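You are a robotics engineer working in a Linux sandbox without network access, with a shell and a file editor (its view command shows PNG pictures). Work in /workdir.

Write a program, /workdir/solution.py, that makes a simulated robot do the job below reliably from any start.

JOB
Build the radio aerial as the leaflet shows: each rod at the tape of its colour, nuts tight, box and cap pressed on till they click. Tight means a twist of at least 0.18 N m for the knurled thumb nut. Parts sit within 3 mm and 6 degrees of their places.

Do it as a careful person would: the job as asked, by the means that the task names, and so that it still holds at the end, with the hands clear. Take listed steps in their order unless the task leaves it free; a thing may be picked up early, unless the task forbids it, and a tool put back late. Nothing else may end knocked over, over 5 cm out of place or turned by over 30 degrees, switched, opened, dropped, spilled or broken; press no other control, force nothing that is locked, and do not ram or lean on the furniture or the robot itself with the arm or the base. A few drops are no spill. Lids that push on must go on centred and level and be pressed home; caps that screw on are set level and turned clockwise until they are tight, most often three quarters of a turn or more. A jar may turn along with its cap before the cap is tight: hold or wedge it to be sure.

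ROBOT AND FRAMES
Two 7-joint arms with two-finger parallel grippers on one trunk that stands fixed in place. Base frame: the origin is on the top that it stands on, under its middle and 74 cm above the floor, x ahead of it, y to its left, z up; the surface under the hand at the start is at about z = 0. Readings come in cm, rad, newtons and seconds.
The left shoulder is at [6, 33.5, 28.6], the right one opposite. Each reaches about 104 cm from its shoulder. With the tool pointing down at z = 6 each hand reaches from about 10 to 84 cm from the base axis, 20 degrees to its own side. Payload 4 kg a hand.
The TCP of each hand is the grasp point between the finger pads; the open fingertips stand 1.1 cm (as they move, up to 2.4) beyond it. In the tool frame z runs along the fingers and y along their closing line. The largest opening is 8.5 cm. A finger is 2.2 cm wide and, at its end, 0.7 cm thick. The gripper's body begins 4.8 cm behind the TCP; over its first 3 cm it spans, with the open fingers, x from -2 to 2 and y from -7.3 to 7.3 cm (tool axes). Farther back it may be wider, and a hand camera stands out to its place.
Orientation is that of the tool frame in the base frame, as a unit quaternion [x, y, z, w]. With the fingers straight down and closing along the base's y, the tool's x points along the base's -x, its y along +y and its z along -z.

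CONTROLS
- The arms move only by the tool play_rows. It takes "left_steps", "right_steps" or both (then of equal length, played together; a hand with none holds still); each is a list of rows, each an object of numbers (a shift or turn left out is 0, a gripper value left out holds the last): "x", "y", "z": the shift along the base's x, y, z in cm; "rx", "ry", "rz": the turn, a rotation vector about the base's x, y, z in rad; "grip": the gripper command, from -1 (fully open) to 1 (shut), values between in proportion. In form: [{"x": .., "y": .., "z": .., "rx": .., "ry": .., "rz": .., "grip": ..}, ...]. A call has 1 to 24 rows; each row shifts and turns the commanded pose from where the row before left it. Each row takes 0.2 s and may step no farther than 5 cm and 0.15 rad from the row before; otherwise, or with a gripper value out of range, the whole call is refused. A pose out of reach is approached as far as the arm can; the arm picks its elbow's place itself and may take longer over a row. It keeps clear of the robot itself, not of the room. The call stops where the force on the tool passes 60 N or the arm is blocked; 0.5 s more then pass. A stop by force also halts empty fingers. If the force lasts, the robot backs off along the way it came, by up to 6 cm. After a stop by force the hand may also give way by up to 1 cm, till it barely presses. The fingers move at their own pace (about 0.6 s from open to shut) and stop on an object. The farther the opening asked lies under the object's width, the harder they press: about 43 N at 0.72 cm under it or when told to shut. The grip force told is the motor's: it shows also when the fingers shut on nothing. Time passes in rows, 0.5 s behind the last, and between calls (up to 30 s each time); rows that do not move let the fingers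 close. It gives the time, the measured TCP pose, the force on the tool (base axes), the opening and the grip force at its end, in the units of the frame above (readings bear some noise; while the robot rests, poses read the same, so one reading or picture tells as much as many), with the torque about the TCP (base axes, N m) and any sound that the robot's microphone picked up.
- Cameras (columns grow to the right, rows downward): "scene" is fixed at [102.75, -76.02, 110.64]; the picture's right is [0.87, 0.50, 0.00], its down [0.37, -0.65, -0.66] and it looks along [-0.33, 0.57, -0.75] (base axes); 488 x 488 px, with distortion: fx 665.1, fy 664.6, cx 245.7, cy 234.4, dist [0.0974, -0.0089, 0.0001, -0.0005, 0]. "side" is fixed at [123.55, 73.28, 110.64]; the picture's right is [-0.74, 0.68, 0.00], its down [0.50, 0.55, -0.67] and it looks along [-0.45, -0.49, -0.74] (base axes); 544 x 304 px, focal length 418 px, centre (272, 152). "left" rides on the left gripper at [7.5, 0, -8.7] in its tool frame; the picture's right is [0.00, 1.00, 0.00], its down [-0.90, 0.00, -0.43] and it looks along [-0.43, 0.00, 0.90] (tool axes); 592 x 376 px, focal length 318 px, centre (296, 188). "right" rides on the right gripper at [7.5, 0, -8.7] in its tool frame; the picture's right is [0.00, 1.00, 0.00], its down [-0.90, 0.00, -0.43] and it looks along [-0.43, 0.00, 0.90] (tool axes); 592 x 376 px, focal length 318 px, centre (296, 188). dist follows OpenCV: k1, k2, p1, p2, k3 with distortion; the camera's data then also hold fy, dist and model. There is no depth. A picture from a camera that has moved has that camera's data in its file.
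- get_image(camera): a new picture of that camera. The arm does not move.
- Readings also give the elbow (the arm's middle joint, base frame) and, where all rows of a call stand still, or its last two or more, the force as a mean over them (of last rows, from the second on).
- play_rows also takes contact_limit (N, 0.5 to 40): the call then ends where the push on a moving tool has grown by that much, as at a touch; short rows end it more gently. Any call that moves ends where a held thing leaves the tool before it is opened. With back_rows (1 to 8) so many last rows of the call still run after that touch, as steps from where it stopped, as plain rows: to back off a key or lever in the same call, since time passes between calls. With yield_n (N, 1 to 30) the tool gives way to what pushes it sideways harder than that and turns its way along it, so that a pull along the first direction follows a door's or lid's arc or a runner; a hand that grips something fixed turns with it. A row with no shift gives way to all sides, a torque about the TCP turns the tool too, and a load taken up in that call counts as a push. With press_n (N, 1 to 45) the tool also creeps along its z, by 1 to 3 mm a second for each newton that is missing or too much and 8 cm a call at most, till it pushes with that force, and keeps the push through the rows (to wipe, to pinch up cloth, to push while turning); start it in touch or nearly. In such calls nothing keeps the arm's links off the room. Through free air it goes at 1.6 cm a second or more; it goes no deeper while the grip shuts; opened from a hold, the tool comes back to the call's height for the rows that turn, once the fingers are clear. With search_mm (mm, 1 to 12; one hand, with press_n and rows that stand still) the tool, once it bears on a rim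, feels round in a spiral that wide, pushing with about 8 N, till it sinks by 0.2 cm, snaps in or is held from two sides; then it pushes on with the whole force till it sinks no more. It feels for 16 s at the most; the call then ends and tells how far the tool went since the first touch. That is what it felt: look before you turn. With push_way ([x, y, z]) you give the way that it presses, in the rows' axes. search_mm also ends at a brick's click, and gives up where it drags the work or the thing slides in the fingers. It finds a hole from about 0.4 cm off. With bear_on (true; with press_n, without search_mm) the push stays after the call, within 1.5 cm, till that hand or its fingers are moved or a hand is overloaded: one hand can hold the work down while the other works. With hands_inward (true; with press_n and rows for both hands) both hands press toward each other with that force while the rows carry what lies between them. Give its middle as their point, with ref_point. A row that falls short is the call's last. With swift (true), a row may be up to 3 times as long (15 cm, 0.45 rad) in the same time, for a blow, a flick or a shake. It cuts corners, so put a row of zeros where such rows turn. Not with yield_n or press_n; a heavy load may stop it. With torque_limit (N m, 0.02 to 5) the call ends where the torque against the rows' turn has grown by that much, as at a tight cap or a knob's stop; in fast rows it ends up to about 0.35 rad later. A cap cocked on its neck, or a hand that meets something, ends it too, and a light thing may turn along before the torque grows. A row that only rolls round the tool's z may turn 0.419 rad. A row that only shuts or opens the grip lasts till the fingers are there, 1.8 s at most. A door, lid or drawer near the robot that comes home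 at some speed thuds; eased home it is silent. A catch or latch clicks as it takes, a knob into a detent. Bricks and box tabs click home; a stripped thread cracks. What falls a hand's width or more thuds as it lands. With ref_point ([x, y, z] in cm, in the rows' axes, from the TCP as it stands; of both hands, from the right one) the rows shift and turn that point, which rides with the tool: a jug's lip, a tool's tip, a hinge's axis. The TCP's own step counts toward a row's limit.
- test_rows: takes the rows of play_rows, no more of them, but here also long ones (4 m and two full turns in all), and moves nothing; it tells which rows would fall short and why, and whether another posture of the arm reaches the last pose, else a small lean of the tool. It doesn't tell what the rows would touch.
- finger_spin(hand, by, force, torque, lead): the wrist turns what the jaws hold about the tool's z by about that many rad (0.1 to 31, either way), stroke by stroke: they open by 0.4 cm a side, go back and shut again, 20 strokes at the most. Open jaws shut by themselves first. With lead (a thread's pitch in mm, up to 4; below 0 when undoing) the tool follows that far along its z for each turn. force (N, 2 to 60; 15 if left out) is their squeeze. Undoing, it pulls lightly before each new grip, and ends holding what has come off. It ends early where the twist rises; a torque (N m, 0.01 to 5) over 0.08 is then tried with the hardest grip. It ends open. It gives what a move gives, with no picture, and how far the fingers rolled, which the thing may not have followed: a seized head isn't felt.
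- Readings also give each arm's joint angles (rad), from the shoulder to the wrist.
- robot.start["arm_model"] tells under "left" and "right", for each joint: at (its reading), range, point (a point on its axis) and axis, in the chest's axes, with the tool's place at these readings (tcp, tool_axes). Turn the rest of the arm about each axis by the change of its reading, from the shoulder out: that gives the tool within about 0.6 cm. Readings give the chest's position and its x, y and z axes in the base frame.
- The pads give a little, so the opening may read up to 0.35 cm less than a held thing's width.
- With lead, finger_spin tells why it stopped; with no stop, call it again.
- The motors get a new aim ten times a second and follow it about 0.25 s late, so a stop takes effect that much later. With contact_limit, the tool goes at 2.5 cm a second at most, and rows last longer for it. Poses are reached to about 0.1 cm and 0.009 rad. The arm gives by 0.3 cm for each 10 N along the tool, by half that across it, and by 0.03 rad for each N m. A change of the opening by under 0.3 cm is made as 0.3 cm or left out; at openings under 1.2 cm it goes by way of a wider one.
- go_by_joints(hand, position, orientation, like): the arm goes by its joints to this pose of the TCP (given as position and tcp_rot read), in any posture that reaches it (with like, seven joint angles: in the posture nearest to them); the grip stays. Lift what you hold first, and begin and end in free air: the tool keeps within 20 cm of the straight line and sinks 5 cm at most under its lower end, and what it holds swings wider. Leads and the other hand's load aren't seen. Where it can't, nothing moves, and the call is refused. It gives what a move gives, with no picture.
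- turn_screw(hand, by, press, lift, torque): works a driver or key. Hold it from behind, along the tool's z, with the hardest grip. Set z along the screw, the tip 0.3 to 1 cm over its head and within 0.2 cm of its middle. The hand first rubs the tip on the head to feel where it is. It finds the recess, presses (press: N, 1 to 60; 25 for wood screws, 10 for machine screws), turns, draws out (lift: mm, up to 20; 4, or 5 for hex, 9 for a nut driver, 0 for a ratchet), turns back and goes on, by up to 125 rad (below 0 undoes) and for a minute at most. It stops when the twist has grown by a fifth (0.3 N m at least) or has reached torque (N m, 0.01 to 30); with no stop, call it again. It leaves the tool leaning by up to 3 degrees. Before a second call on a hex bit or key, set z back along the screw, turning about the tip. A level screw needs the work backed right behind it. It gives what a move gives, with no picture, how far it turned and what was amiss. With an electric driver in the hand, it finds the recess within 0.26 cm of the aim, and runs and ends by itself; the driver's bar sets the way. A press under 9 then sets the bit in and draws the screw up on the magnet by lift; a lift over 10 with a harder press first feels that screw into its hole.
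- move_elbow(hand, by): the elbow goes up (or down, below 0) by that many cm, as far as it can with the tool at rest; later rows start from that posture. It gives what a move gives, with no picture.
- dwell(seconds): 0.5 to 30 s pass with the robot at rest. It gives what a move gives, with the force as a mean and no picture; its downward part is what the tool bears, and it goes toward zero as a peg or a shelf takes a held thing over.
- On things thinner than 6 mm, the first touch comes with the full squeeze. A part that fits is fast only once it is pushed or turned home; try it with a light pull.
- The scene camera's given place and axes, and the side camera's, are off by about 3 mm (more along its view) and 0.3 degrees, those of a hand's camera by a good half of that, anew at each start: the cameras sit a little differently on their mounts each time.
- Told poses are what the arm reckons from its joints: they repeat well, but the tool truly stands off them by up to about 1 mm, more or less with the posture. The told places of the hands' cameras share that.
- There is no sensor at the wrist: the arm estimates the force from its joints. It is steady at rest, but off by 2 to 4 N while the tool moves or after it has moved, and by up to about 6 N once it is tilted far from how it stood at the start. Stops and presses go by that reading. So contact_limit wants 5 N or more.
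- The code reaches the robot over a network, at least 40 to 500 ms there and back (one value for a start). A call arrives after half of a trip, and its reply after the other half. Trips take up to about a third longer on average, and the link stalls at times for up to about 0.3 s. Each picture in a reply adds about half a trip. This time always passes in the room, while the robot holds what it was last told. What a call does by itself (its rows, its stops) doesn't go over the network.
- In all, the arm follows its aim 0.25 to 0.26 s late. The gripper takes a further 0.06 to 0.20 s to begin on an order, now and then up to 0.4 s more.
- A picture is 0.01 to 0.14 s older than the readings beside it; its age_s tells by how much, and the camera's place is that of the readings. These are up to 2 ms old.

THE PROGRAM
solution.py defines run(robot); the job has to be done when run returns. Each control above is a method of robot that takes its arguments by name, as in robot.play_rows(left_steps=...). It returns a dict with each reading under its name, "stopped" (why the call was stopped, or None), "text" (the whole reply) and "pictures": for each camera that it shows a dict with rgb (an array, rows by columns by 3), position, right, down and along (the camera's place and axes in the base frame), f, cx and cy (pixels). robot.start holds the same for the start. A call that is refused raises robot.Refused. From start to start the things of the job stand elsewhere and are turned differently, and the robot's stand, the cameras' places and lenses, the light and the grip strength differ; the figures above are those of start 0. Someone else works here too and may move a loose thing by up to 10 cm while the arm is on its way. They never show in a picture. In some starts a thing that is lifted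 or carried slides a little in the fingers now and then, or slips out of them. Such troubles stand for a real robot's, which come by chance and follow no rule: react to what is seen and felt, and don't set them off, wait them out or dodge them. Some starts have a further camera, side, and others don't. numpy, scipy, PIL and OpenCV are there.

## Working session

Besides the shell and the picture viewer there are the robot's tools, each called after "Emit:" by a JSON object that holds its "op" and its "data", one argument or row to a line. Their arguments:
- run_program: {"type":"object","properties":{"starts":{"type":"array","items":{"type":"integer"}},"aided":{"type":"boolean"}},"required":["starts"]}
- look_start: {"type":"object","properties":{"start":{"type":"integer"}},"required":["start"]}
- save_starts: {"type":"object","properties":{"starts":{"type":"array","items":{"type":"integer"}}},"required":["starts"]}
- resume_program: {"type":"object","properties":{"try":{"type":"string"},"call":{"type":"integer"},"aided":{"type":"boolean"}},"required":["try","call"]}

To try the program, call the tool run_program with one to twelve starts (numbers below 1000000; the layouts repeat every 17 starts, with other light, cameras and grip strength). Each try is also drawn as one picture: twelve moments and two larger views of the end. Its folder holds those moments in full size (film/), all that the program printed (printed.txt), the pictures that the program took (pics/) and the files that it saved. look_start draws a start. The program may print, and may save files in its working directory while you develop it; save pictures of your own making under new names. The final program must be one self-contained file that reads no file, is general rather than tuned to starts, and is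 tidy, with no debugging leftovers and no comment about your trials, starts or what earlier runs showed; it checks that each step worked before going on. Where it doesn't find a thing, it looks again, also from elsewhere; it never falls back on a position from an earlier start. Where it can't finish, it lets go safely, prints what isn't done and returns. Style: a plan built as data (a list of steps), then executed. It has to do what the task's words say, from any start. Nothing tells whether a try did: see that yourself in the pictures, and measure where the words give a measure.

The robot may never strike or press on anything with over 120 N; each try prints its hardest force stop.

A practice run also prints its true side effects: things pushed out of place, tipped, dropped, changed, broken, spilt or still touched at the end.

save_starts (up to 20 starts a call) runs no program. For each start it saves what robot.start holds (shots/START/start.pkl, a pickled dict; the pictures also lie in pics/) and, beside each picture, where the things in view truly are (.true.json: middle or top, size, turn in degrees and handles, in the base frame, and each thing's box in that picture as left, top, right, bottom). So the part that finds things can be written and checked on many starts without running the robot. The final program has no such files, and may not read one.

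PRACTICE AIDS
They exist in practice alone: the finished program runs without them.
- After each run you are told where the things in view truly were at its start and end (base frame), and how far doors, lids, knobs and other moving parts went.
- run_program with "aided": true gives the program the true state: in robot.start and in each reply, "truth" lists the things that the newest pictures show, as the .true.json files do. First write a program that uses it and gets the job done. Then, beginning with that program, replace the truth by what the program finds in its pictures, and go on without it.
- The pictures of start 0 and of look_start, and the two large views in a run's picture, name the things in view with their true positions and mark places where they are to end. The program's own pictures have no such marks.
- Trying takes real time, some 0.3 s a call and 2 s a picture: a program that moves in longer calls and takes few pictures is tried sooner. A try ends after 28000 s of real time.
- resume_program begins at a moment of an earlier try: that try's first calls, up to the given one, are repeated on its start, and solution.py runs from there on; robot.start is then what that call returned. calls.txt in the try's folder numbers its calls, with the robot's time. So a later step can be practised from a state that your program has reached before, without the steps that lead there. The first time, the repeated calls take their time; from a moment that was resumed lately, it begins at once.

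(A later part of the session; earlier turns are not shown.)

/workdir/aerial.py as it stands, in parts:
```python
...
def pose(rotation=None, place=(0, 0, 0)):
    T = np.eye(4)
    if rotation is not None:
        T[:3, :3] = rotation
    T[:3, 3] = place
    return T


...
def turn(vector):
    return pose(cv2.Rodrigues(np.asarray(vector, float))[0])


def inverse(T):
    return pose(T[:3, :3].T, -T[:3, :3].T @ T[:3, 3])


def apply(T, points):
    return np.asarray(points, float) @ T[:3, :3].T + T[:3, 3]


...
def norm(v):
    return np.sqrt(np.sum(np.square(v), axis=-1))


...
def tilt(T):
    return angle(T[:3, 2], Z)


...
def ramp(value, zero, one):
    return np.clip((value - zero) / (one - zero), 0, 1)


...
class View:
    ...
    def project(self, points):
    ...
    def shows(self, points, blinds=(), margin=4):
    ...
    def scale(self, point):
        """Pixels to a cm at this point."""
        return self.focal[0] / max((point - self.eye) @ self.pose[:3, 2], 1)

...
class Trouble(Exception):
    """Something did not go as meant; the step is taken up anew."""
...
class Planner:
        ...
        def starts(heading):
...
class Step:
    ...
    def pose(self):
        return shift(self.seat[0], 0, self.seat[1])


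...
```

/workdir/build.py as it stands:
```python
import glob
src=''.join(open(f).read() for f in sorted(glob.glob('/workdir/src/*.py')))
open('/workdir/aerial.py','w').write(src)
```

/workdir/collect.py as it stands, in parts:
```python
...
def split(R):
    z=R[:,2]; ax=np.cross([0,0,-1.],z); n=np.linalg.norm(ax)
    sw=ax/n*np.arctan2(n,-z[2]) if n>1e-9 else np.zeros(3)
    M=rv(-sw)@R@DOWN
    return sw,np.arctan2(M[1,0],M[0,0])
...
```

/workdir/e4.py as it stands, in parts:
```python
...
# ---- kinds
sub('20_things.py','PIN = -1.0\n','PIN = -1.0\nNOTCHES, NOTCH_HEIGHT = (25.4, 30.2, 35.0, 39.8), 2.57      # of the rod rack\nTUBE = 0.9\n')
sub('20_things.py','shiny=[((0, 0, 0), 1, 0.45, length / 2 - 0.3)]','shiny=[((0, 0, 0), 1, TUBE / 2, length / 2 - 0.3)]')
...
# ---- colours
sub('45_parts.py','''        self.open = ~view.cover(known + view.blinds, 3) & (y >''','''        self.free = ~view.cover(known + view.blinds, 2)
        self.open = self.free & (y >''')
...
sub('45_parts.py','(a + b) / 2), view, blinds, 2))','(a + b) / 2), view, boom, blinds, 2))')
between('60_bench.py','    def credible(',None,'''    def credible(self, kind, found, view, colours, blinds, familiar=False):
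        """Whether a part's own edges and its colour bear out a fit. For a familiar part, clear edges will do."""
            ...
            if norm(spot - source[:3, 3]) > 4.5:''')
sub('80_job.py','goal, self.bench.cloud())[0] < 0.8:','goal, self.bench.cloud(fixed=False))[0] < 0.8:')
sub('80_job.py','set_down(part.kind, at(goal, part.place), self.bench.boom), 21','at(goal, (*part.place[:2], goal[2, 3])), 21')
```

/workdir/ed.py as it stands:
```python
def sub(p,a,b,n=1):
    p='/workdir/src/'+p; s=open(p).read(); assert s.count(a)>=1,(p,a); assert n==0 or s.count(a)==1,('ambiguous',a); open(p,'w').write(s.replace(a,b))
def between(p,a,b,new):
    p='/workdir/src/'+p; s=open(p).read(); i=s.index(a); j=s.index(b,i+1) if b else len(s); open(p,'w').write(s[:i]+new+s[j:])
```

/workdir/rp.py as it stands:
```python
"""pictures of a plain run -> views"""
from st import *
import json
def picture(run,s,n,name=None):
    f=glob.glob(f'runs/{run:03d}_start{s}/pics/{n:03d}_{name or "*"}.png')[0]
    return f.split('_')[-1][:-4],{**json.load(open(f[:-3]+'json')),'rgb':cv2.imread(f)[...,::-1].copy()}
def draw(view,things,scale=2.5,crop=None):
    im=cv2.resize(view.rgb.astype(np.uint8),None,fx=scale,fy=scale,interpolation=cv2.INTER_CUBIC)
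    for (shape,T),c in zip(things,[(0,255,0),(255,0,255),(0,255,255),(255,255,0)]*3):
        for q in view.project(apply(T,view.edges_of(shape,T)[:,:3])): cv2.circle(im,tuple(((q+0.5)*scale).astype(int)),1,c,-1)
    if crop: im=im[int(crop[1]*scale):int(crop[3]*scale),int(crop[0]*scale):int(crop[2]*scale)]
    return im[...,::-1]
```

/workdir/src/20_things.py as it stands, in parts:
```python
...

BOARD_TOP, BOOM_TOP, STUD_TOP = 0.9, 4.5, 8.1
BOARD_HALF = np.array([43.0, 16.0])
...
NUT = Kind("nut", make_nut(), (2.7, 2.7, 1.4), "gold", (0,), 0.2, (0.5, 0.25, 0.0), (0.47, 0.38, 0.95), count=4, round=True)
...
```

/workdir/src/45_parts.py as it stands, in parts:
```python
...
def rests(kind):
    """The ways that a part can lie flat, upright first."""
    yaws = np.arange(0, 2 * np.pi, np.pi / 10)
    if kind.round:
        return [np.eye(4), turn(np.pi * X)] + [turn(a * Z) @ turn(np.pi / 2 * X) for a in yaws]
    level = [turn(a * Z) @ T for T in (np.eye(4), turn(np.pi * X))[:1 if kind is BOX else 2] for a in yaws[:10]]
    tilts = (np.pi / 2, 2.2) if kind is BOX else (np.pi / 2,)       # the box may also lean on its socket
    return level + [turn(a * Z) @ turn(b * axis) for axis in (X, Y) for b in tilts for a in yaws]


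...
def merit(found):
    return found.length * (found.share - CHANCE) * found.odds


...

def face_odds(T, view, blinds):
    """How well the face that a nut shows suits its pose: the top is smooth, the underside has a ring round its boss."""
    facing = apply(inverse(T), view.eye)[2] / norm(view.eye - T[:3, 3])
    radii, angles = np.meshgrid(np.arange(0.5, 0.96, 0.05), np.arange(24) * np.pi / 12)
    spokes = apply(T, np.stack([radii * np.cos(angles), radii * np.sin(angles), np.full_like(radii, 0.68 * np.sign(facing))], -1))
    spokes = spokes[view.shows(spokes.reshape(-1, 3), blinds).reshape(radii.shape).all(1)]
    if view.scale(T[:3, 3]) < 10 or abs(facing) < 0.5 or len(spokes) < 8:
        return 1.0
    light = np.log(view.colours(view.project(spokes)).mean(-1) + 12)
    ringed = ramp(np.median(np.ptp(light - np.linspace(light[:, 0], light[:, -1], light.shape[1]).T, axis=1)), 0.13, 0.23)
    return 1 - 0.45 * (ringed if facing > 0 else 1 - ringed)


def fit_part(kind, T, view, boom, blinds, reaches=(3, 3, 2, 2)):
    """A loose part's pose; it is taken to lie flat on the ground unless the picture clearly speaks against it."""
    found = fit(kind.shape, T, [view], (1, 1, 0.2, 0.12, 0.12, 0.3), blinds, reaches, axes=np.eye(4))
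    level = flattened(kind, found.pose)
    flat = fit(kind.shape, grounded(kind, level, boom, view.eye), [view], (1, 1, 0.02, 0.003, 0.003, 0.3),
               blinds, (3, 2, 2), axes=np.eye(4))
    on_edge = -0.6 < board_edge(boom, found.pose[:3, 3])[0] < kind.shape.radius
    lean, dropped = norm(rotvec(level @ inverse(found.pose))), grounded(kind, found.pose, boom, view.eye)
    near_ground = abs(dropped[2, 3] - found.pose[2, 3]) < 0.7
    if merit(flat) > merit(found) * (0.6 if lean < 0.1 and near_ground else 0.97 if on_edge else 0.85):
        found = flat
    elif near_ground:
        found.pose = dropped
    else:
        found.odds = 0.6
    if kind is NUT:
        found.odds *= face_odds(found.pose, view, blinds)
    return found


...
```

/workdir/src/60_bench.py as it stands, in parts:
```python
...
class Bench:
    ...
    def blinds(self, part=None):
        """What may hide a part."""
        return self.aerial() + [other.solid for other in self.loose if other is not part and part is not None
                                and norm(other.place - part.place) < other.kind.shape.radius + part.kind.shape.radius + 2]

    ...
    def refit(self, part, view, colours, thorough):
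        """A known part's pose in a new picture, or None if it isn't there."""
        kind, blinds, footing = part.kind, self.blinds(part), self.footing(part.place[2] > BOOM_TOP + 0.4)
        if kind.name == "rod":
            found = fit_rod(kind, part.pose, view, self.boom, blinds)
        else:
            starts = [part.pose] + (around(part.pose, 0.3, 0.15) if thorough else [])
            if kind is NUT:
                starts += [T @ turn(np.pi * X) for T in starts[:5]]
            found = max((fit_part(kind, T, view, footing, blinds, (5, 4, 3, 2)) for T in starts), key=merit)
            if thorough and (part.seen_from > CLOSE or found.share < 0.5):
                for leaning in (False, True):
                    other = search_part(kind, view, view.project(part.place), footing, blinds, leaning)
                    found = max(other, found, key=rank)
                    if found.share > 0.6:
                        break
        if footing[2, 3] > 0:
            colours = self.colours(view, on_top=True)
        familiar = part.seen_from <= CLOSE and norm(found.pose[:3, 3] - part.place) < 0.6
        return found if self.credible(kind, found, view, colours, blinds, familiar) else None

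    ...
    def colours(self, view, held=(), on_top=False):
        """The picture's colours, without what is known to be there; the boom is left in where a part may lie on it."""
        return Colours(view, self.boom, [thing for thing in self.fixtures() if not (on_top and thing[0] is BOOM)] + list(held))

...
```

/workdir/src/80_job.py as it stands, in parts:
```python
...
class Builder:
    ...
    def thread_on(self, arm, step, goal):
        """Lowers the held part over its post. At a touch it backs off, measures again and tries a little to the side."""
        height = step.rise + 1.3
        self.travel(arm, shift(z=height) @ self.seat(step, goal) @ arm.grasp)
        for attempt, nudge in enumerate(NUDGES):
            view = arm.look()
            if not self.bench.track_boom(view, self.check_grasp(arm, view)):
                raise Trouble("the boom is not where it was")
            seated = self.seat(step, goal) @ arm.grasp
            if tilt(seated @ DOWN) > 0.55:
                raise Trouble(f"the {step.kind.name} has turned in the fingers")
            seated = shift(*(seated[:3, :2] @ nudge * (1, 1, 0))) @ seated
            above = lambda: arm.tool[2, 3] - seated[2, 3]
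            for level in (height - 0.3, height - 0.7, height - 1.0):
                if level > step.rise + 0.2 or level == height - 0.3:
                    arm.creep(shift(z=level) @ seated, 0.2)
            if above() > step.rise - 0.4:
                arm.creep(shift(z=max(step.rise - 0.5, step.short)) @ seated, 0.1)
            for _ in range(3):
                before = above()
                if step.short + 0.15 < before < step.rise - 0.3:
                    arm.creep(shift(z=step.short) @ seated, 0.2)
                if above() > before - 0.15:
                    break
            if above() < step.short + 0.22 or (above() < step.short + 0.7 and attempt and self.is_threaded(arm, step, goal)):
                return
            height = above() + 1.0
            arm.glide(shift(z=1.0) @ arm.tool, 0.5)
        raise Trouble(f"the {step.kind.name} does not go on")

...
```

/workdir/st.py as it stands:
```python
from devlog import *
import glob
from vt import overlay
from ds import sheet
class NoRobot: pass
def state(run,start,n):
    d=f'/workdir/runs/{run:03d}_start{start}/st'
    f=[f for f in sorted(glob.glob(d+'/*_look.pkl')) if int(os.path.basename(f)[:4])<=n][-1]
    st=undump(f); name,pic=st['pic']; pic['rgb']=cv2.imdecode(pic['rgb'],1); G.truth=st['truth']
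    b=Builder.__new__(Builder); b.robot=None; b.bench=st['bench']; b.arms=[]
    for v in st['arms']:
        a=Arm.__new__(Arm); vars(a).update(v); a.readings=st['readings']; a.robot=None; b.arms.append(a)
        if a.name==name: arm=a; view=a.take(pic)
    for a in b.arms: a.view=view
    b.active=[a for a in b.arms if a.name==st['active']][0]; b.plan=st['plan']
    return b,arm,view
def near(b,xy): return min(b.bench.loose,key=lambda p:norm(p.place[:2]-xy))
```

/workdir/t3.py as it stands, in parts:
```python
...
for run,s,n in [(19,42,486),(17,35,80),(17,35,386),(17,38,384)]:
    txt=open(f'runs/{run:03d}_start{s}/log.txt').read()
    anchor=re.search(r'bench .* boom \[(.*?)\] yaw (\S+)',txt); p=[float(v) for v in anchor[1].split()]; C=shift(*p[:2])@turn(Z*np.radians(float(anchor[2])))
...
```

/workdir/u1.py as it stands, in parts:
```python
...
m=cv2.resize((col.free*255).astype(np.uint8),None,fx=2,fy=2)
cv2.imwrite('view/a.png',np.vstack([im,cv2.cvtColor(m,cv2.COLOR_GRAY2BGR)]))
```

```bash
cd /workdir; for s in 63 64 65 66 67 68 69 70 71 72 73; do echo "== $s"; grep "TROUBLE\|CRASH\|REFUSED" runs/029_start$s/log.txt | cut -c1-130 | head -12; done; n=$(grep "STEP weather" runs/029_start63/log.txt | awk '{print $1}'); ./L 29 63 $n $((n+130)) | cut -c1-190 | head -70
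```

```text
== 63
 173  275.9 TROUBLE the rod does not go on @ thread_on < g < mount
 391 1117.9 TROUBLE the nut is not where it was @ pick < g < advance
 538 1507.5 TROUBLE the cap does not go on @ thread_on < g < mount
 598 1586.5 TROUBLE the cap does not go on @ thread_on < g < mount
 661 1669.3 TROUBLE the cap does not go on @ thread_on < g < mount
 720 1748.7 TROUBLE the cap does not go on @ thread_on < g < mount
 781 1828.3 TROUBLE the cap does not go on @ thread_on < g < mount
 840 1907.5 TROUBLE the cap does not go on @ thread_on < g < mount
 896 1987.9 TROUBLE the cap does not go on @ thread_on < g < mount
 957 2070.1 TROUBLE the cap does not go on @ thread_on < g < mount
1016 2152.2 TROUBLE the cap does not go on @ thread_on < g < mount
1073 2232.9 TROUBLE the cap does not go on @ thread_on < g < mount
== 64
== 65
 102  196.5 TROUBLE the saddle slipped out of the fingers @ check_hold < follow < travel
 110  204.0 TROUBLE no hand can take the saddle @ advance < do < g
 235  404.8 TROUBLE the rod slipped out of the fingers @ check_hold < follow < travel
== 66
== 67
 363 1133.8 TROUBLE the nut does not go on @ thread_on < g < mount
== 68
 210  385.3 TROUBLE the fingers met something on their way to the nut @ pick < g < advance
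== 69
  56  135.4 TROUBLE the fingers did not close on the saddle as they should @ pick < g < advance
  61  142.5 TROUBLE the saddle is not where it was @ inspect < advance < do
== 70
  99  208.1 TROUBLE the saddle slipped out of the fingers @ check_hold < follow < travel
 115  234.5 TROUBLE the fingers did not close on the saddle as they should @ pick < g < advance
 120  239.6 TROUBLE the saddle is not where it was @ inspect < advance < do
 209  396.9 TROUBLE the rod lies otherwise than it seemed @ pick < g < advance
 222  418.4 TROUBLE the rod slipped out of the fingers @ check_hold < follow < glide
 507 1603.3 TROUBLE the cap slipped out of the fingers @ check_hold < follow < travel
== 71
== 72
 181  305.6 TROUBLE the rod lies otherwise than it seemed @ pick < g < advance
 194  324.4 TROUBLE the rod slipped out of the fingers @ check_hold < follow < glide
== 73
 143  244.3 TROUBLE the rod lies otherwise than it seemed @ pick < g < advance
 315  839.3 TROUBLE the fingers did not close on the nut as they should @ pick < g < advance
 320  844.8 TROUBLE the nut is not where it was @ inspect < advance < do
 466 1407.7 ==== STEP weather cap cpu 97
 471 1414.3   refit cap [ 56.16 -32.47   1.17] yaw 179 tilt 90  (err [ 0.06  0.13 -0.03] true yaw 179.0 tilt 90) share 0.74
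 472 1414.3 pick right to [ 51.04 -18.26   1.86] cap [ 56.16 -32.47   1.17] yaw 179 tilt 90  (err [ 0.06  0.13 -0.03] true yaw 179.0 tilt 90) lean 30/60 open 4.0 width 2.4
 475 1419.8   refit cap [ 56.16 -32.55   1.16] yaw 179 tilt 90  (err [ 0.06  0.05 -0.04] true yaw 179.0 tilt 90) share 0.73
 479 1426.6  > put_down
 481 1430.8   grasp moved [ 0. -0. -0.] [-0.01 -0.09 -0.01] cap [ 51.05 -18.25   4.61] yaw -179 tilt 0  (err [ 0.05  0.15 -0.19] true yaw -179.0 tilt 180)
 489 1440.6   refit cap [ 51.13 -18.31   1.82] yaw -177 tilt 0  (err [ 0.03  0.09 -0.08] true yaw -178.0 tilt 180) share 0.92
 490 1440.6 pick right final cap [ 51.13 -18.31   1.82] yaw -177 tilt 0  (err [ 0.03  0.09 -0.08] true yaw -178.0 tilt 180) lean 0/0 open 4.0 width 2.4
 493 1443.9   refit cap [ 51.14 -18.3    1.81] yaw -176 tilt 0  (err [ 0.04  0.1  -0.09] true yaw -178.0 tilt 180) share 0.85
 497 1450.7  > thread_on
 500 1457.5   grasp moved [-0.07  0.    0.  ] [ 0.  -0.1  0. ] cap [52.93 11.66 11.01] yaw 180 tilt 0  (err [ 0.03  0.06 -0.09] true yaw 171.0 tilt 180)
 500 1457.5   track True boom [53.09 12.89  0.02] yaw 89.91 true [53.0, 12.9, 5.3] 90.0 0
 506 1465.0   grasp moved [ 0.  0. -0.] [ 0.02 -0.04  0.  ] cap [53.09 11.94 10.63] yaw -180 tilt 0  (err [ 0.09  0.04 -0.07] true yaw 172.0 tilt 179)
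 506 1465.0   track True boom [53.09 12.92  0.01] yaw 89.94 true [53.0, 12.9, 5.3] 90.0 0
 511 1471.2   grasp moved [-0. -0. -0.] [ 0.02 -0.07  0.  ] cap [53.09 11.84 10.63] yaw -180 tilt 0  (err [ 0.09  0.04 -0.07] true yaw 172.0 tilt 180)
 511 1471.2   track True boom [53.11 12.9   0.01] yaw 89.95 true [53.0, 12.9, 5.3] 90.0 0
 516 1477.3   grasp moved [-0.01  0.   -0.  ] [ 0.03 -0.04  0.  ] cap [53.06 11.98 10.63] yaw 180 tilt 0  (err [ 0.06  0.08 -0.07] true yaw 171.0 tilt 180)
 516 1477.3   track True boom [53.09 12.9   0.01] yaw 89.94 true [53.0, 12.9, 5.3] 90.0 0
 520 1483.3   grasp moved [-0.  0. -0.] [ 0.03 -0.04  0.  ] cap [53.12 11.78 10.65] yaw -180 tilt 0  (err [ 0.02  0.08 -0.05] true yaw 172.0 tilt 180)
 520 1483.3   track True boom [53.11 12.92  0.02] yaw 89.91 true [53.0, 12.9, 5.3] 90.0 0
 524 1488.8   grasp moved [ 0. -0. -0.] [ 0.02 -0.02  0.  ] cap [53.19 11.83 10.3 ] yaw 180 tilt 0  (err [ 0.09  0.03 -0.  ] true yaw 171.0 tilt 180)
 524 1488.8   track True boom [53.1  12.91  0.  ] yaw 89.94 true [53.0, 12.9, 5.3] 90.0 0
 529 1495.2   grasp moved [ 0.  0. -0.] [ 0.   -0.05 -0.  ] cap [52.92 11.96 10.66] yaw -180 tilt 0  (err [ 0.02  0.06 -0.04] true yaw 172.0 tilt 180)
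 529 1495.2   track True boom [53.08 12.91  0.01] yaw 89.94 true [53.0, 12.9, 5.3] 90.0 0
 534 1501.4   grasp moved [-0.  0. -0.] [-0.01 -0.11 -0.  ] cap [53.08 12.12 10.18] yaw -180 tilt 0  (err [ 0.08  0.02 -0.02] true yaw 171.0 tilt 180)
 534 1501.4   track True boom [53.11 12.91  0.01] yaw 89.91 true [53.0, 12.9, 5.3] 90.0 0
 538 1507.5 TROUBLE the cap does not go on @ thread_on < g < mount
 538 1507.5  > recover
 540 1508.4  > put_down
 542 1510.9   grasp moved [-0.  0. -0.] [ 0.02 -0.1   0.  ] cap [45.22 11.82  4.66] yaw -180 tilt 0  (err [ 0.12  0.02 -0.04] true yaw 171.0 tilt 180)
 550 1523.1   refit cap [45.02 12.01  1.82] yaw -172 tilt 0  (err [ 0.02  0.11 -0.08] true yaw 171.0 tilt 180) share 0.93
 551 1523.1 pick right final cap [45.02 12.01  1.82] yaw -172 tilt 0  (err [ 0.02  0.11 -0.08] true yaw 171.0 tilt 180) lean 0/0 open 4.0 width 2.4
 554 1526.0   refit cap [45.   12.01  1.82] yaw 179 tilt 0  (err [-0.    0.11 -0.08] true yaw 171.0 tilt 180) share 0.90
 558 1533.4  > thread_on
 560 1536.2   grasp moved [0.03 0.01 0.  ] [ 0.01 -0.07  0.  ] cap [53.17 11.99 11.04] yaw 180 tilt 0  (err [ 0.07  0.19 -0.06] true yaw 161.0 tilt 180)
 560 1536.2   track True boom [53.09 13.    0.01] yaw 90.05 true [53.0, 12.9, 5.3] 90.0 0
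 566 1543.9   grasp moved [0.01 0.01 0.  ] [ 0.02 -0.11  0.  ] cap [53.12 12.05 10.65] yaw -180 tilt 0  (err [ 0.02  0.15 -0.05] true yaw 162.0 tilt 180)
 566 1543.9   track True boom [53.09 12.99  0.  ] yaw 90.00 true [53.0, 12.9, 5.3] 90.0 0
 571 1549.6   grasp moved [-0.  0.  0.] [ 0.02 -0.08  0.  ] cap [53.09 12.01 10.63] yaw -180 tilt 0  (err [-0.01  0.11 -0.07] true yaw 162.0 tilt 180)
 571 1549.6   track True boom [53.09 12.98  0.  ] yaw 90.06 true [53.0, 12.9, 5.3] 90.0 0
 576 1555.7   grasp moved [-0.01 -0.    0.  ] [ 0.01 -0.08  0.  ] cap [53.14 11.83 10.28] yaw -180 tilt 0  (err [ 0.04  0.13 -0.02] true yaw 162.0 tilt 179)
 576 1555.7   track True boom [53.11 12.99  0.  ] yaw 90.01 true [53.0, 12.9, 5.3] 90.0 0
 580 1561.7   grasp moved [0.01 0.   0.  ] [ 0.03 -0.05  0.  ] cap [53.11 12.13 10.67] yaw 180 tilt 0  (err [ 0.01  0.13 -0.03] true yaw 161.0 tilt 179)
 580 1561.7   track True boom [53.11 13.    0.  ] yaw 90.08 true [53.0, 12.9, 5.3] 90.0 0
 585 1567.8   grasp moved [-0.02 -0.    0.  ] [ 0.01 -0.07  0.  ] cap [53.   11.92 10.25] yaw -180 tilt 0  (err [-0.    0.12 -0.05] true yaw 162.0 tilt 179)
 585 1567.8   track True boom [53.09 13.    0.  ] yaw 90.02 true [53.0, 12.9, 5.3] 90.0 0
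 590 1574.2   grasp moved [0.01 0.   0.  ] [ 0.02 -0.07  0.  ] cap [53.24 12.07 10.58] yaw 180 tilt 0  (err [ 0.04  0.17 -0.02] true yaw 162.0 tilt 179)
 590 1574.2   track True boom [53.11 13.    0.  ] yaw 90.01 true [53.0, 12.9, 5.3] 90.0 0
 595 1580.5   grasp moved [-0.  0.  0.] [ 0.02 -0.07  0.  ] cap [53.28 11.78 10.61] yaw 180 tilt 0  (err [-0.02  0.18 -0.09] true yaw 162.0 tilt 180)
 595 1580.5   track True boom [53.09 12.99  0.  ] yaw 90.04 true [53.1, 12.9, 5.3] 90.0 0
```

```bash
cd /workdir && cat > u2.py <<'EOF'
from rp import *
import re
ims=[]
L=[(29,63,471),(29,63,475),(29,63,489),(29,63,493),(29,63,550),(29,63,554)]
for s in (64,65,66):
    ns=[int(l.split()[0]) for l in open(f'runs/029_start{s}/log.txt') if 'refit cap [' in l][-2:]
    L+=[(29,s,n) for n in ns]
for run,s,n in L:
    l=[l for l in open(f'runs/{run:03d}_start{s}/log.txt') if re.match(rf' *{n} .*refit cap \[',l)][0]
    xyz=np.array(re.search(r'cap \[(.*?)\]',l)[1].split(),float)
    b,arm,v=state(run,s,n)
    u=v.project(xyz); r=45
    im=cv2.getRectSubPix(v.rgb,(2*r,2*r),tuple(u)); im=cv2.resize(im,None,fx=4,fy=4,interpolation=cv2.INTER_CUBIC).clip(0,255).astype(np.uint8)[...,::-1].copy()
    cv2.putText(im,f'{s}/{n}',(5,20),0,0.7,(255,0,255),2); ims.append(im)
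cv2.imwrite('view/a.png',np.vstack([np.hstack(ims[i:i+4]) for i in (0,4,8)]))
EOF
python3 u2.py; grep -h "refit cap" runs/0*/log.txt | awk '{for(i=1;i<=NF;i++) if($i=="tilt") printf "%s ", $(i+1); print ""}' | sort | uniq -c | sort -rn | head -20
```

```text
    103 0 0) 
     30 0 180) 
      5 90 90) 
      2 
      1 89 90) 
      1 10 0) 
```

View /workdir/view/a.png

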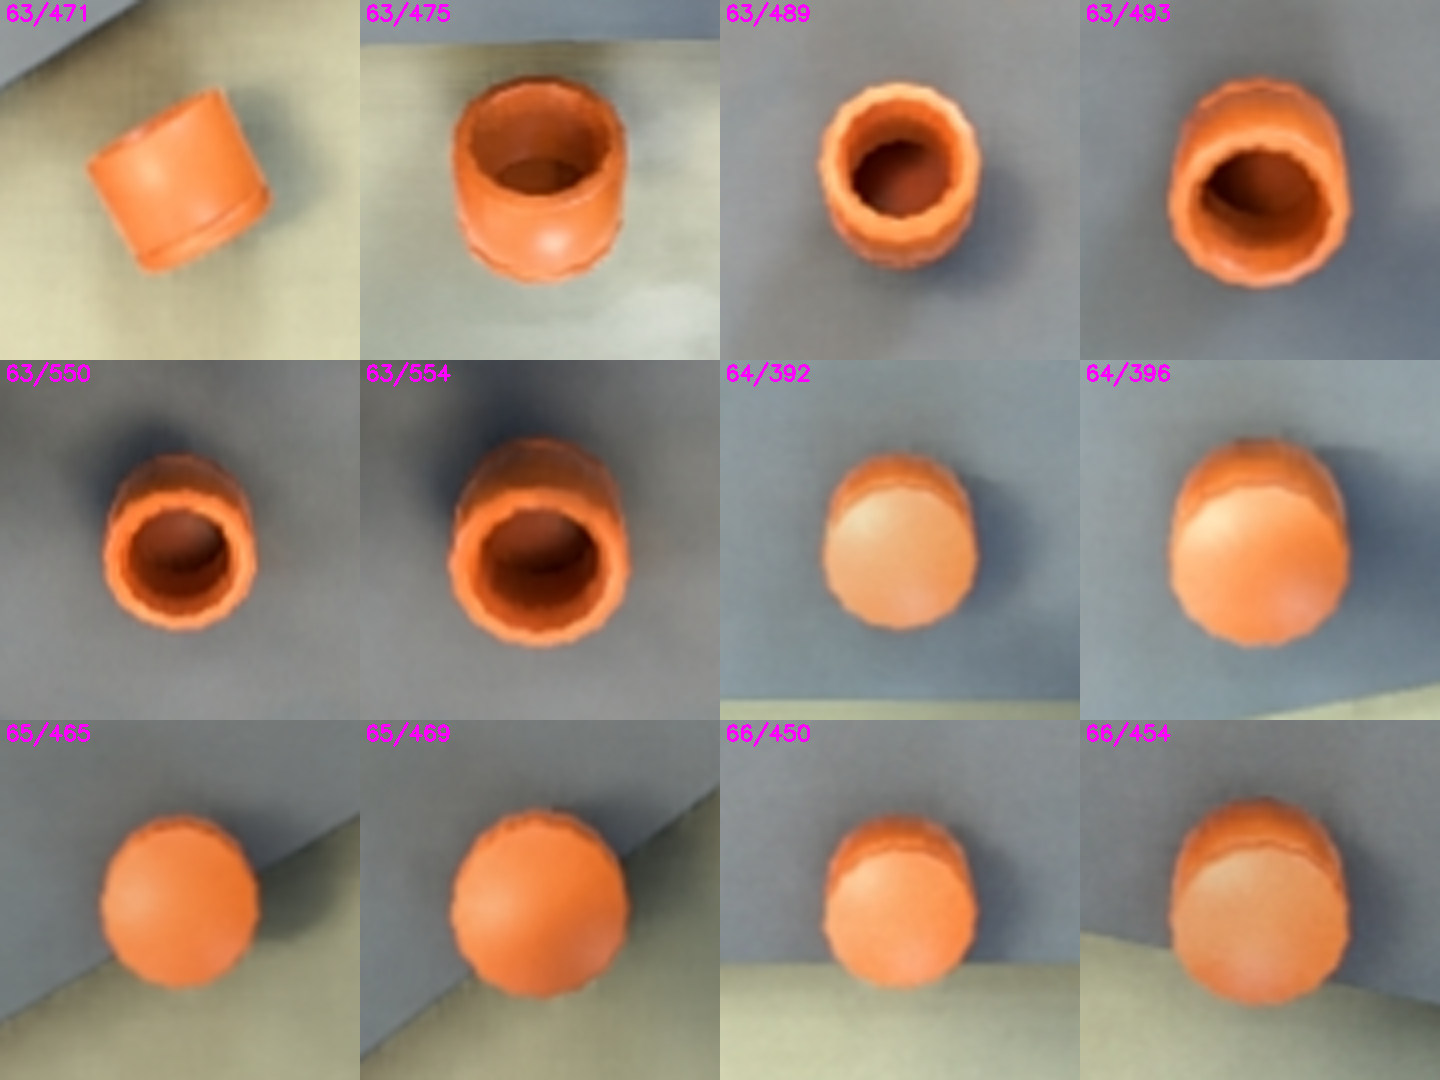

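```bash
cd /workdir && cat > e.py <<'EOF'
from ed import *
between('45_parts.py','def face_odds(','def fit_part(','''def face_odds(kind, T, view, blinds):
    """How well the face that a round part shows suits its pose: its top is smooth, its underside has a ring on it."""
    facing = apply(inverse(T), view.eye)[2] / norm(view.eye - T[:3, 3])
    radii, angles = np.meshgrid(np.arange(0.5, 0.96, 0.05), np.arange(24) * np.pi / 12)
    heights = np.full_like(radii, kind.shape.bounds[int(facing > 0)][2])
    spokes = apply(T, np.stack([radii * np.cos(angles), radii * np.sin(angles), heights], -1))
    spokes = spokes[view.shows(spokes.reshape(-1, 3), blinds).reshape(radii.shape).all(1)]
    if view.scale(T[:3, 3]) < 10 or abs(facing) < 0.45 or len(spokes) < 8:
        return 1.0
    light = np.log(view.colours(view.project(spokes)).mean(-1) + 12)
    ringed = ramp(np.median(np.ptp(light - np.linspace(light[:, 0], light[:, -1], light.shape[1]).T, axis=1)), 0.13, 0.23)
    return 1 - 0.45 * (ringed if facing > 0 else 1 - ringed)


''')
sub('45_parts.py','''    if kind is NUT:
        found.odds *= face_odds(found.pose, view, blinds)''','''    if kind.round:
        found.odds *= face_odds(kind, found.pose, view, blinds)''')
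sub('60_bench.py','''            if kind is NUT:
                starts += [T @ turn(np.pi * X) for T in starts[:5]]
''','''            if kind.round and thorough:
                starts += [T @ turn(np.pi * X) for T in starts[:5]]
''')
sub('60_bench.py','''                    if found.share > 0.6:
                        break
''','''                    if found.share > 0.6:
                        break
            if kind.round:      # it is taken to point the way that it did, unless the picture speaks against that
                either = found, fit_part(kind, found.pose @ turn(np.pi * X), view, footing, blinds)
                found = max(either, key=lambda f: merit(f) * (1.08 if f.pose[:3, 2] @ part.pose[:3, 2] > 0 else 1))
''')
sub('20_things.py',"BOARD_TOP, BOOM_TOP, STUD_TOP = 0.9, 4.5, 8.1","BOARD_TOP, BOOM_TOP = 0.9, 4.5")
EOF
python3 e.py && python3 build.py && cat > u4.py <<'EOF'
from rp import *
import re
N=0; name=sys.argv[1]; kind=KINDS[name]
for d in sorted(sum((glob.glob(f'runs/{r}_*') for r in sys.argv[2:]),[])):
    run,s=int(d[5:8]),int(d.split('start')[1]); k=0
    for l in open(d+'/log.txt'):
        m=re.match(rf' *(\d+) .*refit {name} \[(.*?)\] yaw .* tilt (\d+) .*true yaw .* tilt (\d+)',l)
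        if not m: continue
        k+=1
        if k>12 and name=='cap': break
        n=int(m[1]); tt=int(m[4]); ft=int(m[3])
        b,arm,v=state(run,s,n)
        xyz=np.array(m[2].split(),float)
        c=[p for p in b.bench.loose if p.kind is kind and norm(p.place-xyz)<2]
        if not c: continue
        p=min(c,key=lambda p:norm(p.place-xyz))
        f=b.bench.refit(p,v,b.bench.colours(v),True); N+=1
        t=np.degrees(tilt(f.pose)) if f else -1
        o=[round(float(face_odds(kind,T,v,b.bench.blinds(p))),2) for T in (f.pose,f.pose@turn(np.pi*X))] if f else None
        if abs(t-tt)>8 or f is None or (name=='cap' and (tt>20 or o[0]<1 or o[1]>0.6)): print(run,s,n,'true',tt,'old',ft,'prior',round(np.degrees(tilt(p.pose))),p.pose[:3,2],'new',round(t),f and (f.pose[:3,2],round(float(f.share),2)),o,flush=True)
print(N)
EOF
time python3 u4.py cap 029 027 019 017
```

```text
19 43 673 true 90 old 89 prior 90 [ 0.461 -0.888 -0.   ] new 89 (array([ 0.454, -0.891,  0.018]), 0.9) [1.0, 1.0]
19 43 678 true 90 old 90 prior 89 [ 0.454 -0.891  0.018] new 90 (array([ 0.443, -0.896, -0.   ]), 0.77) [1.0, 1.0]
29 63 471 true 90 old 90 prior 90 [0.03 1.   0.  ] new 90 (array([0.022, 1.   , 0.   ]), 0.74) [1.0, 1.0]
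29 63 475 true 90 old 90 prior 90 [0.022 1.    0.   ] new 90 (array([0.015, 1.   , 0.   ]), 0.73) [0.76, 0.79]
29 63 489 true 180 old 0 prior 0 [-0.  0.  1.] new 180 (array([ 0.   ,  0.001, -1.   ]), 0.8) [1.0, 0.55]
29 63 493 true 180 old 0 prior 0 [ 0. -0.  1.] new 180 (array([-0., -0., -1.]), 0.66) [1.0, 0.55]
29 63 550 true 180 old 0 prior 0 [0. 0. 1.] new 180 (array([-0.,  0., -1.]), 0.76) [1.0, 0.55]
29 63 554 true 180 old 0 prior 0 [-0.  0.  1.] new 180 (array([-0., -0., -1.]), 0.69) [1.0, 0.55]
29 63 611 true 180 old 0 prior 0 [-0.  0.  1.] new 180 (array([-0.,  0., -1.]), 0.68) [0.91, 0.64]
29 63 615 true 180 old 0 prior 0 [ 0. -0.  1.] new 180 (array([-0.   , -0.001, -1.   ]), 0.65) [1.0, 0.55]
29 63 673 true 180 old 0 prior 0 [-0.     0.001  1.   ] new 180 (array([-0.001, -0.   , -1.   ]), 0.74) [1.0, 0.55]
29 63 677 true 180 old 0 prior 0 [0. 0. 1.] new 180 (array([-0., -0., -1.]), 0.63) [1.0, 0.55]
29 63 731 true 180 old 0 prior 0 [0.    0.001 1.   ] new 180 (array([ 0., -0., -1.]), 0.75) [1.0, 0.55]
29 63 735 true 180 old 0 prior 0 [-0.  0.  1.] new 180 (array([-0., -0., -1.]), 0.65) [1.0, 0.55]
82
real	1m0.933s
user	1m0.234s
sys	0m0.726s
```

```bash
cd /workdir && ./L 29 63 120 215 | cut -c1-190 | head -50; ./L 29 67 295 385 | cut -c1-190 | head -50
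```

```text
 123  214.2  > thread_on
 126  221.7   grasp moved [ 0.42  0.01 -0.53] [-0.07  2.92  0.1 ] red [52.63 -3.98 10.39] yaw 90 tilt 3  (err [-0.37 -0.08  0.49] true yaw 90.0 tilt 2)
 126  221.7   track True boom [53.08 12.83  0.03] yaw 89.90 true [53.0, 12.9, 5.3] 90.0 0
 132  229.3   grasp moved [-0.    0.01  0.  ] [-0.02  0.02  0.05] red [53.08 -4.22 10.03] yaw 90 tilt 0  (err [-0.42 -0.12  0.53] true yaw 90.0 tilt 3)
 132  229.3   track True boom [53.05 12.82  0.04] yaw 90.10 true [53.0, 12.9, 5.3] 90.0 0
 138  235.8   grasp moved [-0.  0.  0.] [-0.01 -0.01  0.02] red [53.08 -4.23 10.15] yaw 90 tilt 0  (err [-0.42 -0.03  0.55] true yaw 90.0 tilt 3)
 138  235.8   track True boom [53.02 12.83  0.04] yaw 90.12 true [53.0, 12.9, 5.3] 90.0 0
 144  242.1   grasp moved [-0. -0.  0.] [-0.02 -0.01  0.03] red [52.88 -4.15 10.1 ] yaw 90 tilt 0  (err [-0.42 -0.05  0.5 ] true yaw 90.0 tilt 4)
 144  242.1   track True boom [53.02 12.83  0.03] yaw 90.12 true [53.0, 12.9, 5.3] 90.0 0
 150  249.0   grasp moved [-0.  0.  0.] [-0.01 -0.   -0.02] red [53.21 -4.16 10.14] yaw 90 tilt 0  (err [-0.39 -0.06  0.54] true yaw 91.0 tilt 3)
 150  249.0   track True boom [53.05 12.82  0.04] yaw 90.12 true [53.0, 12.9, 5.3] 90.0 0
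 156  255.5   grasp moved [-0. -0.  0.] [-0.    0.03  0.01] red [53.11 -4.11 10.15] yaw 90 tilt 0  (err [-0.39 -0.11  0.55] true yaw 90.0 tilt 3)
 156  255.5   track True boom [53.05 12.8   0.04] yaw 90.10 true [53.0, 12.9, 5.3] 90.0 0
 162  262.2   grasp moved [-0.  0.  0.] [ 0.   -0.01  0.02] red [53.1  -4.33 10.12] yaw 90 tilt 0  (err [-0.4  -0.13  0.52] true yaw 90.0 tilt 3)
 162  262.2   track True boom [53.05 12.81  0.03] yaw 90.18 true [53.0, 12.9, 5.3] 90.0 0
 168  269.1   grasp moved [-0. -0.  0.] [-0.02  0.01  0.  ] red [52.78 -4.2  10.07] yaw 90 tilt 0  (err [-0.42 -0.1   0.47] true yaw 90.0 tilt 3)
 168  269.1   track True boom [53.04 12.81  0.03] yaw 90.11 true [53.0, 12.9, 5.3] 90.0 0
 173  275.9 TROUBLE the rod does not go on @ thread_on < g < mount
 173  275.9  > recover
 175  276.9  > put_down
 178  284.5   grasp moved [0.05 0.02 0.  ] [0.02 0.18 0.07] red [52.85 47.82  5.38] yaw -90 tilt 11  (err [0.45 0.02 0.58] true yaw -90.0 tilt 12)
 186  294.8   refit red [52.55 48.04  2.57] yaw -90 tilt 8  (err [ 0.05  0.04 -0.03] true yaw -90.0 tilt 15) share 0.81
 187  294.8 pick left final red [52.55 48.04  2.57] yaw -90 tilt 8  (err [ 0.05  0.04 -0.03] true yaw -90.0 tilt 15) lean 8/0 open 3.0 width 1.4
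 190  299.8   refit red [52.49 47.97  2.57] yaw -90 tilt 12  (err [-0.01 -0.03 -0.03] true yaw -90.0 tilt 15) share 0.78
 194  306.9  > thread_on
 197  313.8   grasp moved [0.03 0.01 0.  ] [-0.01  0.05 -0.03] red [53.01 -4.24  9.99] yaw -90 tilt 1  (err [ 0.11 -0.14  0.09] true yaw -90.0 tilt 2)
 197  313.8   track True boom [52.98 12.82  0.  ] yaw 90.12 true [53.0, 12.9, 5.3] 90.0 0
 205  324.6   track True boom [52.99 12.83  0.  ] yaw 90.13 true [53.0, 12.9, 5.3] 90.0 0
 205  324.6   seated local [-17.03  -0.01   5.91] red [53.04 -4.2   5.91] yaw -90 tilt 0  (err [ 0.04 -0.1   0.11] true yaw -90.0 tilt 0)
 205  324.6 ==== STEP yellow rod cpu 60
 209  330.4   refit yellow [53.02 38.23  2.57] yaw 90 tilt 13  (err [ 0.02 -0.17 -0.03] true yaw 90.0 tilt 15) share 0.88
 210  330.4 pick left final yellow [53.02 38.23  2.57] yaw 90 tilt 13  (err [ 0.02 -0.17 -0.03] true yaw 90.0 tilt 15) lean 13/0 open 3.0 width 1.4
 213  335.6   refit yellow [53.03 38.29  2.57] yaw 90 tilt 14  (err [ 0.03 -0.11 -0.03] true yaw 90.0 tilt 15) share 0.80
 297  844.3   track True boom [57.83  7.96 -0.  ] yaw 90.08 true [58.0, 7.9, 5.3] 90.0 0
 297  844.3   seated local [5.   0.02 7.57] nut [57.8  12.96  7.57] yaw 0 tilt 0  (err [-0.2   0.06 -0.03] true yaw -67.0 tilt 0)
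 307 1036.7   track True boom [57.78  8.01  0.01] yaw 89.94 true [58.0, 8.0, 5.3] 90.0 0
 307 1036.7   seated local [5.02 0.   7.  ] nut [57.78 13.03  7.01] yaw 0 tilt 0  (err [-0.22  0.03  0.01] true yaw -89.0 tilt 0)
 307 1036.7 ==== STEP thumb nut on the blue rod cpu 73
 311 1041.5   refit nut [ 62.95 -14.56   1.59] yaw 0 tilt 0  (err [-0.15  0.04 -0.01] true yaw -23.0 tilt 0) share 0.74
 312 1041.5 pick right final nut [ 62.95 -14.56   1.59] yaw 0 tilt 0  (err [-0.15  0.04 -0.01] true yaw -23.0 tilt 0) lean 15/15 open 4.3 width 2.7
 315 1047.7   refit nut [ 63.   -14.59   1.66] yaw 1 tilt 6  (err [-0.1   0.01  0.06] true yaw -23.0 tilt 0) share 0.91
 319 1055.2  > thread_on
 322 1063.0   grasp moved [ 0.   -0.01  0.1 ] [-0.02  8.7  -0.  ] nut [57.8  25.04  9.95] yaw -60 tilt 9  (err [-0.2   0.04 -0.05] true yaw -83.0 tilt 6)
 322 1063.0   track True boom [57.72  7.98  0.  ] yaw 89.85 true [58.0, 8.0, 5.3] 90.0 0
 328 1073.7   grasp moved [ 0.05 -0.   -0.  ] [ 0.03 -0.07  0.  ] nut [57.1  24.3   9.31] yaw -60 tilt 2  (err [-0.2  -0.   -0.09] true yaw -83.0 tilt 3)
 328 1073.7   track True boom [57.81  8.01  0.  ] yaw 89.98 true [58.0, 8.0, 5.3] 90.0 0
 333 1081.0   grasp moved [-0.02  0.    0.  ] [ 0.02 -0.02  0.  ] nut [57.09 24.26  9.91] yaw -60 tilt 2  (err [-0.21 -0.04 -0.09] true yaw -83.0 tilt 3)
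 333 1081.0   track True boom [57.89  7.98  0.  ] yaw 90.25 true [58.0, 8.0, 5.3] 90.0 0
 338 1090.9   grasp moved [0.01 0.   0.  ] [ 0.02 -0.05  0.  ] nut [57.08 24.29  9.63] yaw -60 tilt 2  (err [-0.12 -0.01 -0.07] true yaw -83.0 tilt 3)
 338 1090.9   track True boom [57.9   8.28  0.  ] yaw 90.16 true [58.0, 8.0, 5.3] 90.0 0
 343 1097.5   grasp moved [0.   0.01 0.  ] [ 0.02 -0.03  0.  ] nut [57.07 24.31 10.06] yaw -60 tilt 2  (err [-0.13  0.01 -0.04] true yaw -83.0 tilt 3)
 343 1097.5   track True boom [57.97  8.24  0.  ] yaw 90.38 true [58.0, 8.0, 5.3] 90.0 0
 349 1109.0   grasp moved [0.01 0.   0.  ] [0.01 0.01 0.  ] nut [57.12 24.35  9.64] yaw -60 tilt 2  (err [-0.18  0.05 -0.06] true yaw -83.0 tilt 3)
 349 1109.0   track True boom [57.84  8.27  0.  ] yaw 89.92 true [58.0, 8.0, 5.3] 90.0 0
 354 1116.6   grasp moved [-0. -0.  0.] [0.01 0.01 0.  ] nut [56.99 24.43  9.68] yaw -60 tilt 2  (err [-0.11  0.03 -0.02] true yaw -83.0 tilt 3)
 354 1116.6   track True boom [57.92  8.28 -0.  ] yaw 90.18 true [58.0, 8.0, 5.3] 90.0 0
 359 1126.6   grasp moved [-0.01  0.    0.  ] [ 0.02 -0.01  0.  ] nut [57.03 24.65  9.6 ] yaw -60 tilt 2  (err [-0.17  0.05 -0.  ] true yaw -82.0 tilt 3)
 359 1126.6   track True boom [57.98  8.29 -0.  ] yaw 90.35 true [58.0, 8.0, 5.3] 90.0 0
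 363 1133.8 TROUBLE the nut does not go on @ thread_on < g < mount
 363 1133.8  > recover
 365 1136.0  > put_down
 367 1138.5   grasp moved [-0.01  0.01  0.  ] [0.02 0.06 0.  ] nut [49.89 19.27  4.42] yaw -60 tilt 0  (err [-0.11 -0.03 -0.08] true yaw -82.0 tilt 2)
 376 1157.4   refit nut [50.11 19.52  1.66] yaw -63 tilt 6  (err [0.01 0.22 0.06] true yaw -82.0 tilt 0) share 0.87
 377 1157.4 pick left final nut [50.11 19.52  1.66] yaw -63 tilt 6  (err [0.01 0.22 0.06] true yaw -82.0 tilt 0) lean 6/0 open 4.3 width 2.7
 380 1162.2   refit nut [50.21 19.53  1.6 ] yaw -65 tilt 0  (err [ 0.11  0.23 -0.  ] true yaw -82.0 tilt 0) share 0.77
 384 1170.1  > thread_on
```

```bash
cd /workdir && cat > e.py <<'EOF'
from ed import *
sub('80_job.py','''            if above() > step.rise - 0.4:
''','''            if attempt and norm((arm.tool - seated)[:2, 3]) > 0.6:
                raise Trouble("the hand does not get over the post")
            if above() > step.rise - 0.4:
''')
EOF
python3 e.py && python3 build.py && ls runs/029_start63/st | grep step | tail -2 && ./mk "resume='/workdir/runs/029_start63/st/0466_step.pkl'"
```

```text
0428_step.pkl
0466_step.pkl
```

Emit:
{"op": "resume_program", "data": {
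  "try": "029_start63",
  "call": 466,
  "aided": true
}}

```text
start 63: the program ran to its end; ended at 1495 s after 55 calls; force stops 0; side effects: none; picture: runs/030_start63/film.png
truly, at the start (base frame, cm): rod saddle middle [68.8, 0.0, 2.0], turned 50.0 degrees; red-tipped rod middle [53.0, 48.0, 2.6], turned 90.0 degrees; rod saddle middle [50.9, -18.6, 2.0], turned 64.0 degrees; yellow-tipped rod middle [53.0, 38.4, 2.6], turned 90.0 degrees; rod saddle middle [58.2, -2.2, 2.0], turned 161.0 degrees; green-tipped rod middle [53.0, 52.8, 2.6], turned 90.0 degrees; rod saddle middle [22.0, -9.8, 1.1], turned -92.0 degrees; blue-tipped rod middle [53.0, 43.2, 2.6], turned 90.0 degrees; knurled thumb nut middle [68.1, -21.6, 1.6], turned -14.0 degrees; knurled thumb nut middle [55.9, -22.0, 1.6], turned -86.0 degrees; knurled thumb nut middle [51.5, -13.4, 1.6], turned -123.0 degrees; knurled thumb nut middle [43.6, -11.6, 1.6], turned 178.0 degrees; feed box middle [45.5, -30.8, 2.5], turned -160.0 degrees; weather cap middle [56.1, -32.6, 1.2], turned 179.0 degrees; aerial boom middle [53.0, 13.0, 5.3], turned 90.0 degrees; aerial leaflet middle [23.7, 23.1, 13.3], turned 89.0 degrees
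truly, at the end (base frame, cm): rod saddle middle [53.0, 29.8, 4.8], turned 90.0 degrees; red-tipped rod middle [53.0, -4.1, 5.8], turned -90.0 degrees; rod saddle middle [53.1, 5.8, 4.8], turned 90.0 degrees; yellow-tipped rod middle [53.1, 5.8, 5.8], turned 90.0 degrees; rod saddle middle [53.1, -4.2, 4.8], turned 90.0 degrees; green-tipped rod middle [53.1, 17.8, 5.8], turned 90.0 degrees; rod saddle middle [53.0, 17.8, 4.8], turned -90.0 degrees; blue-tipped rod middle [53.0, 29.8, 5.8], turned 90.0 degrees; knurled thumb nut middle [53.1, 5.9, 7.0], turned -37.0 degrees; knurled thumb nut middle [53.1, -4.1, 7.0], turned -99.0 degrees; knurled thumb nut middle [53.1, 17.9, 7.0], turned -154.0 degrees; knurled thumb nut middle [53.1, 29.9, 7.0], turned 171.0 degrees; feed box middle [53.1, 11.9, 6.2], turned -90.0 degrees; weather cap middle [53.1, 11.9, 8.3], turned -164.0 degrees
```

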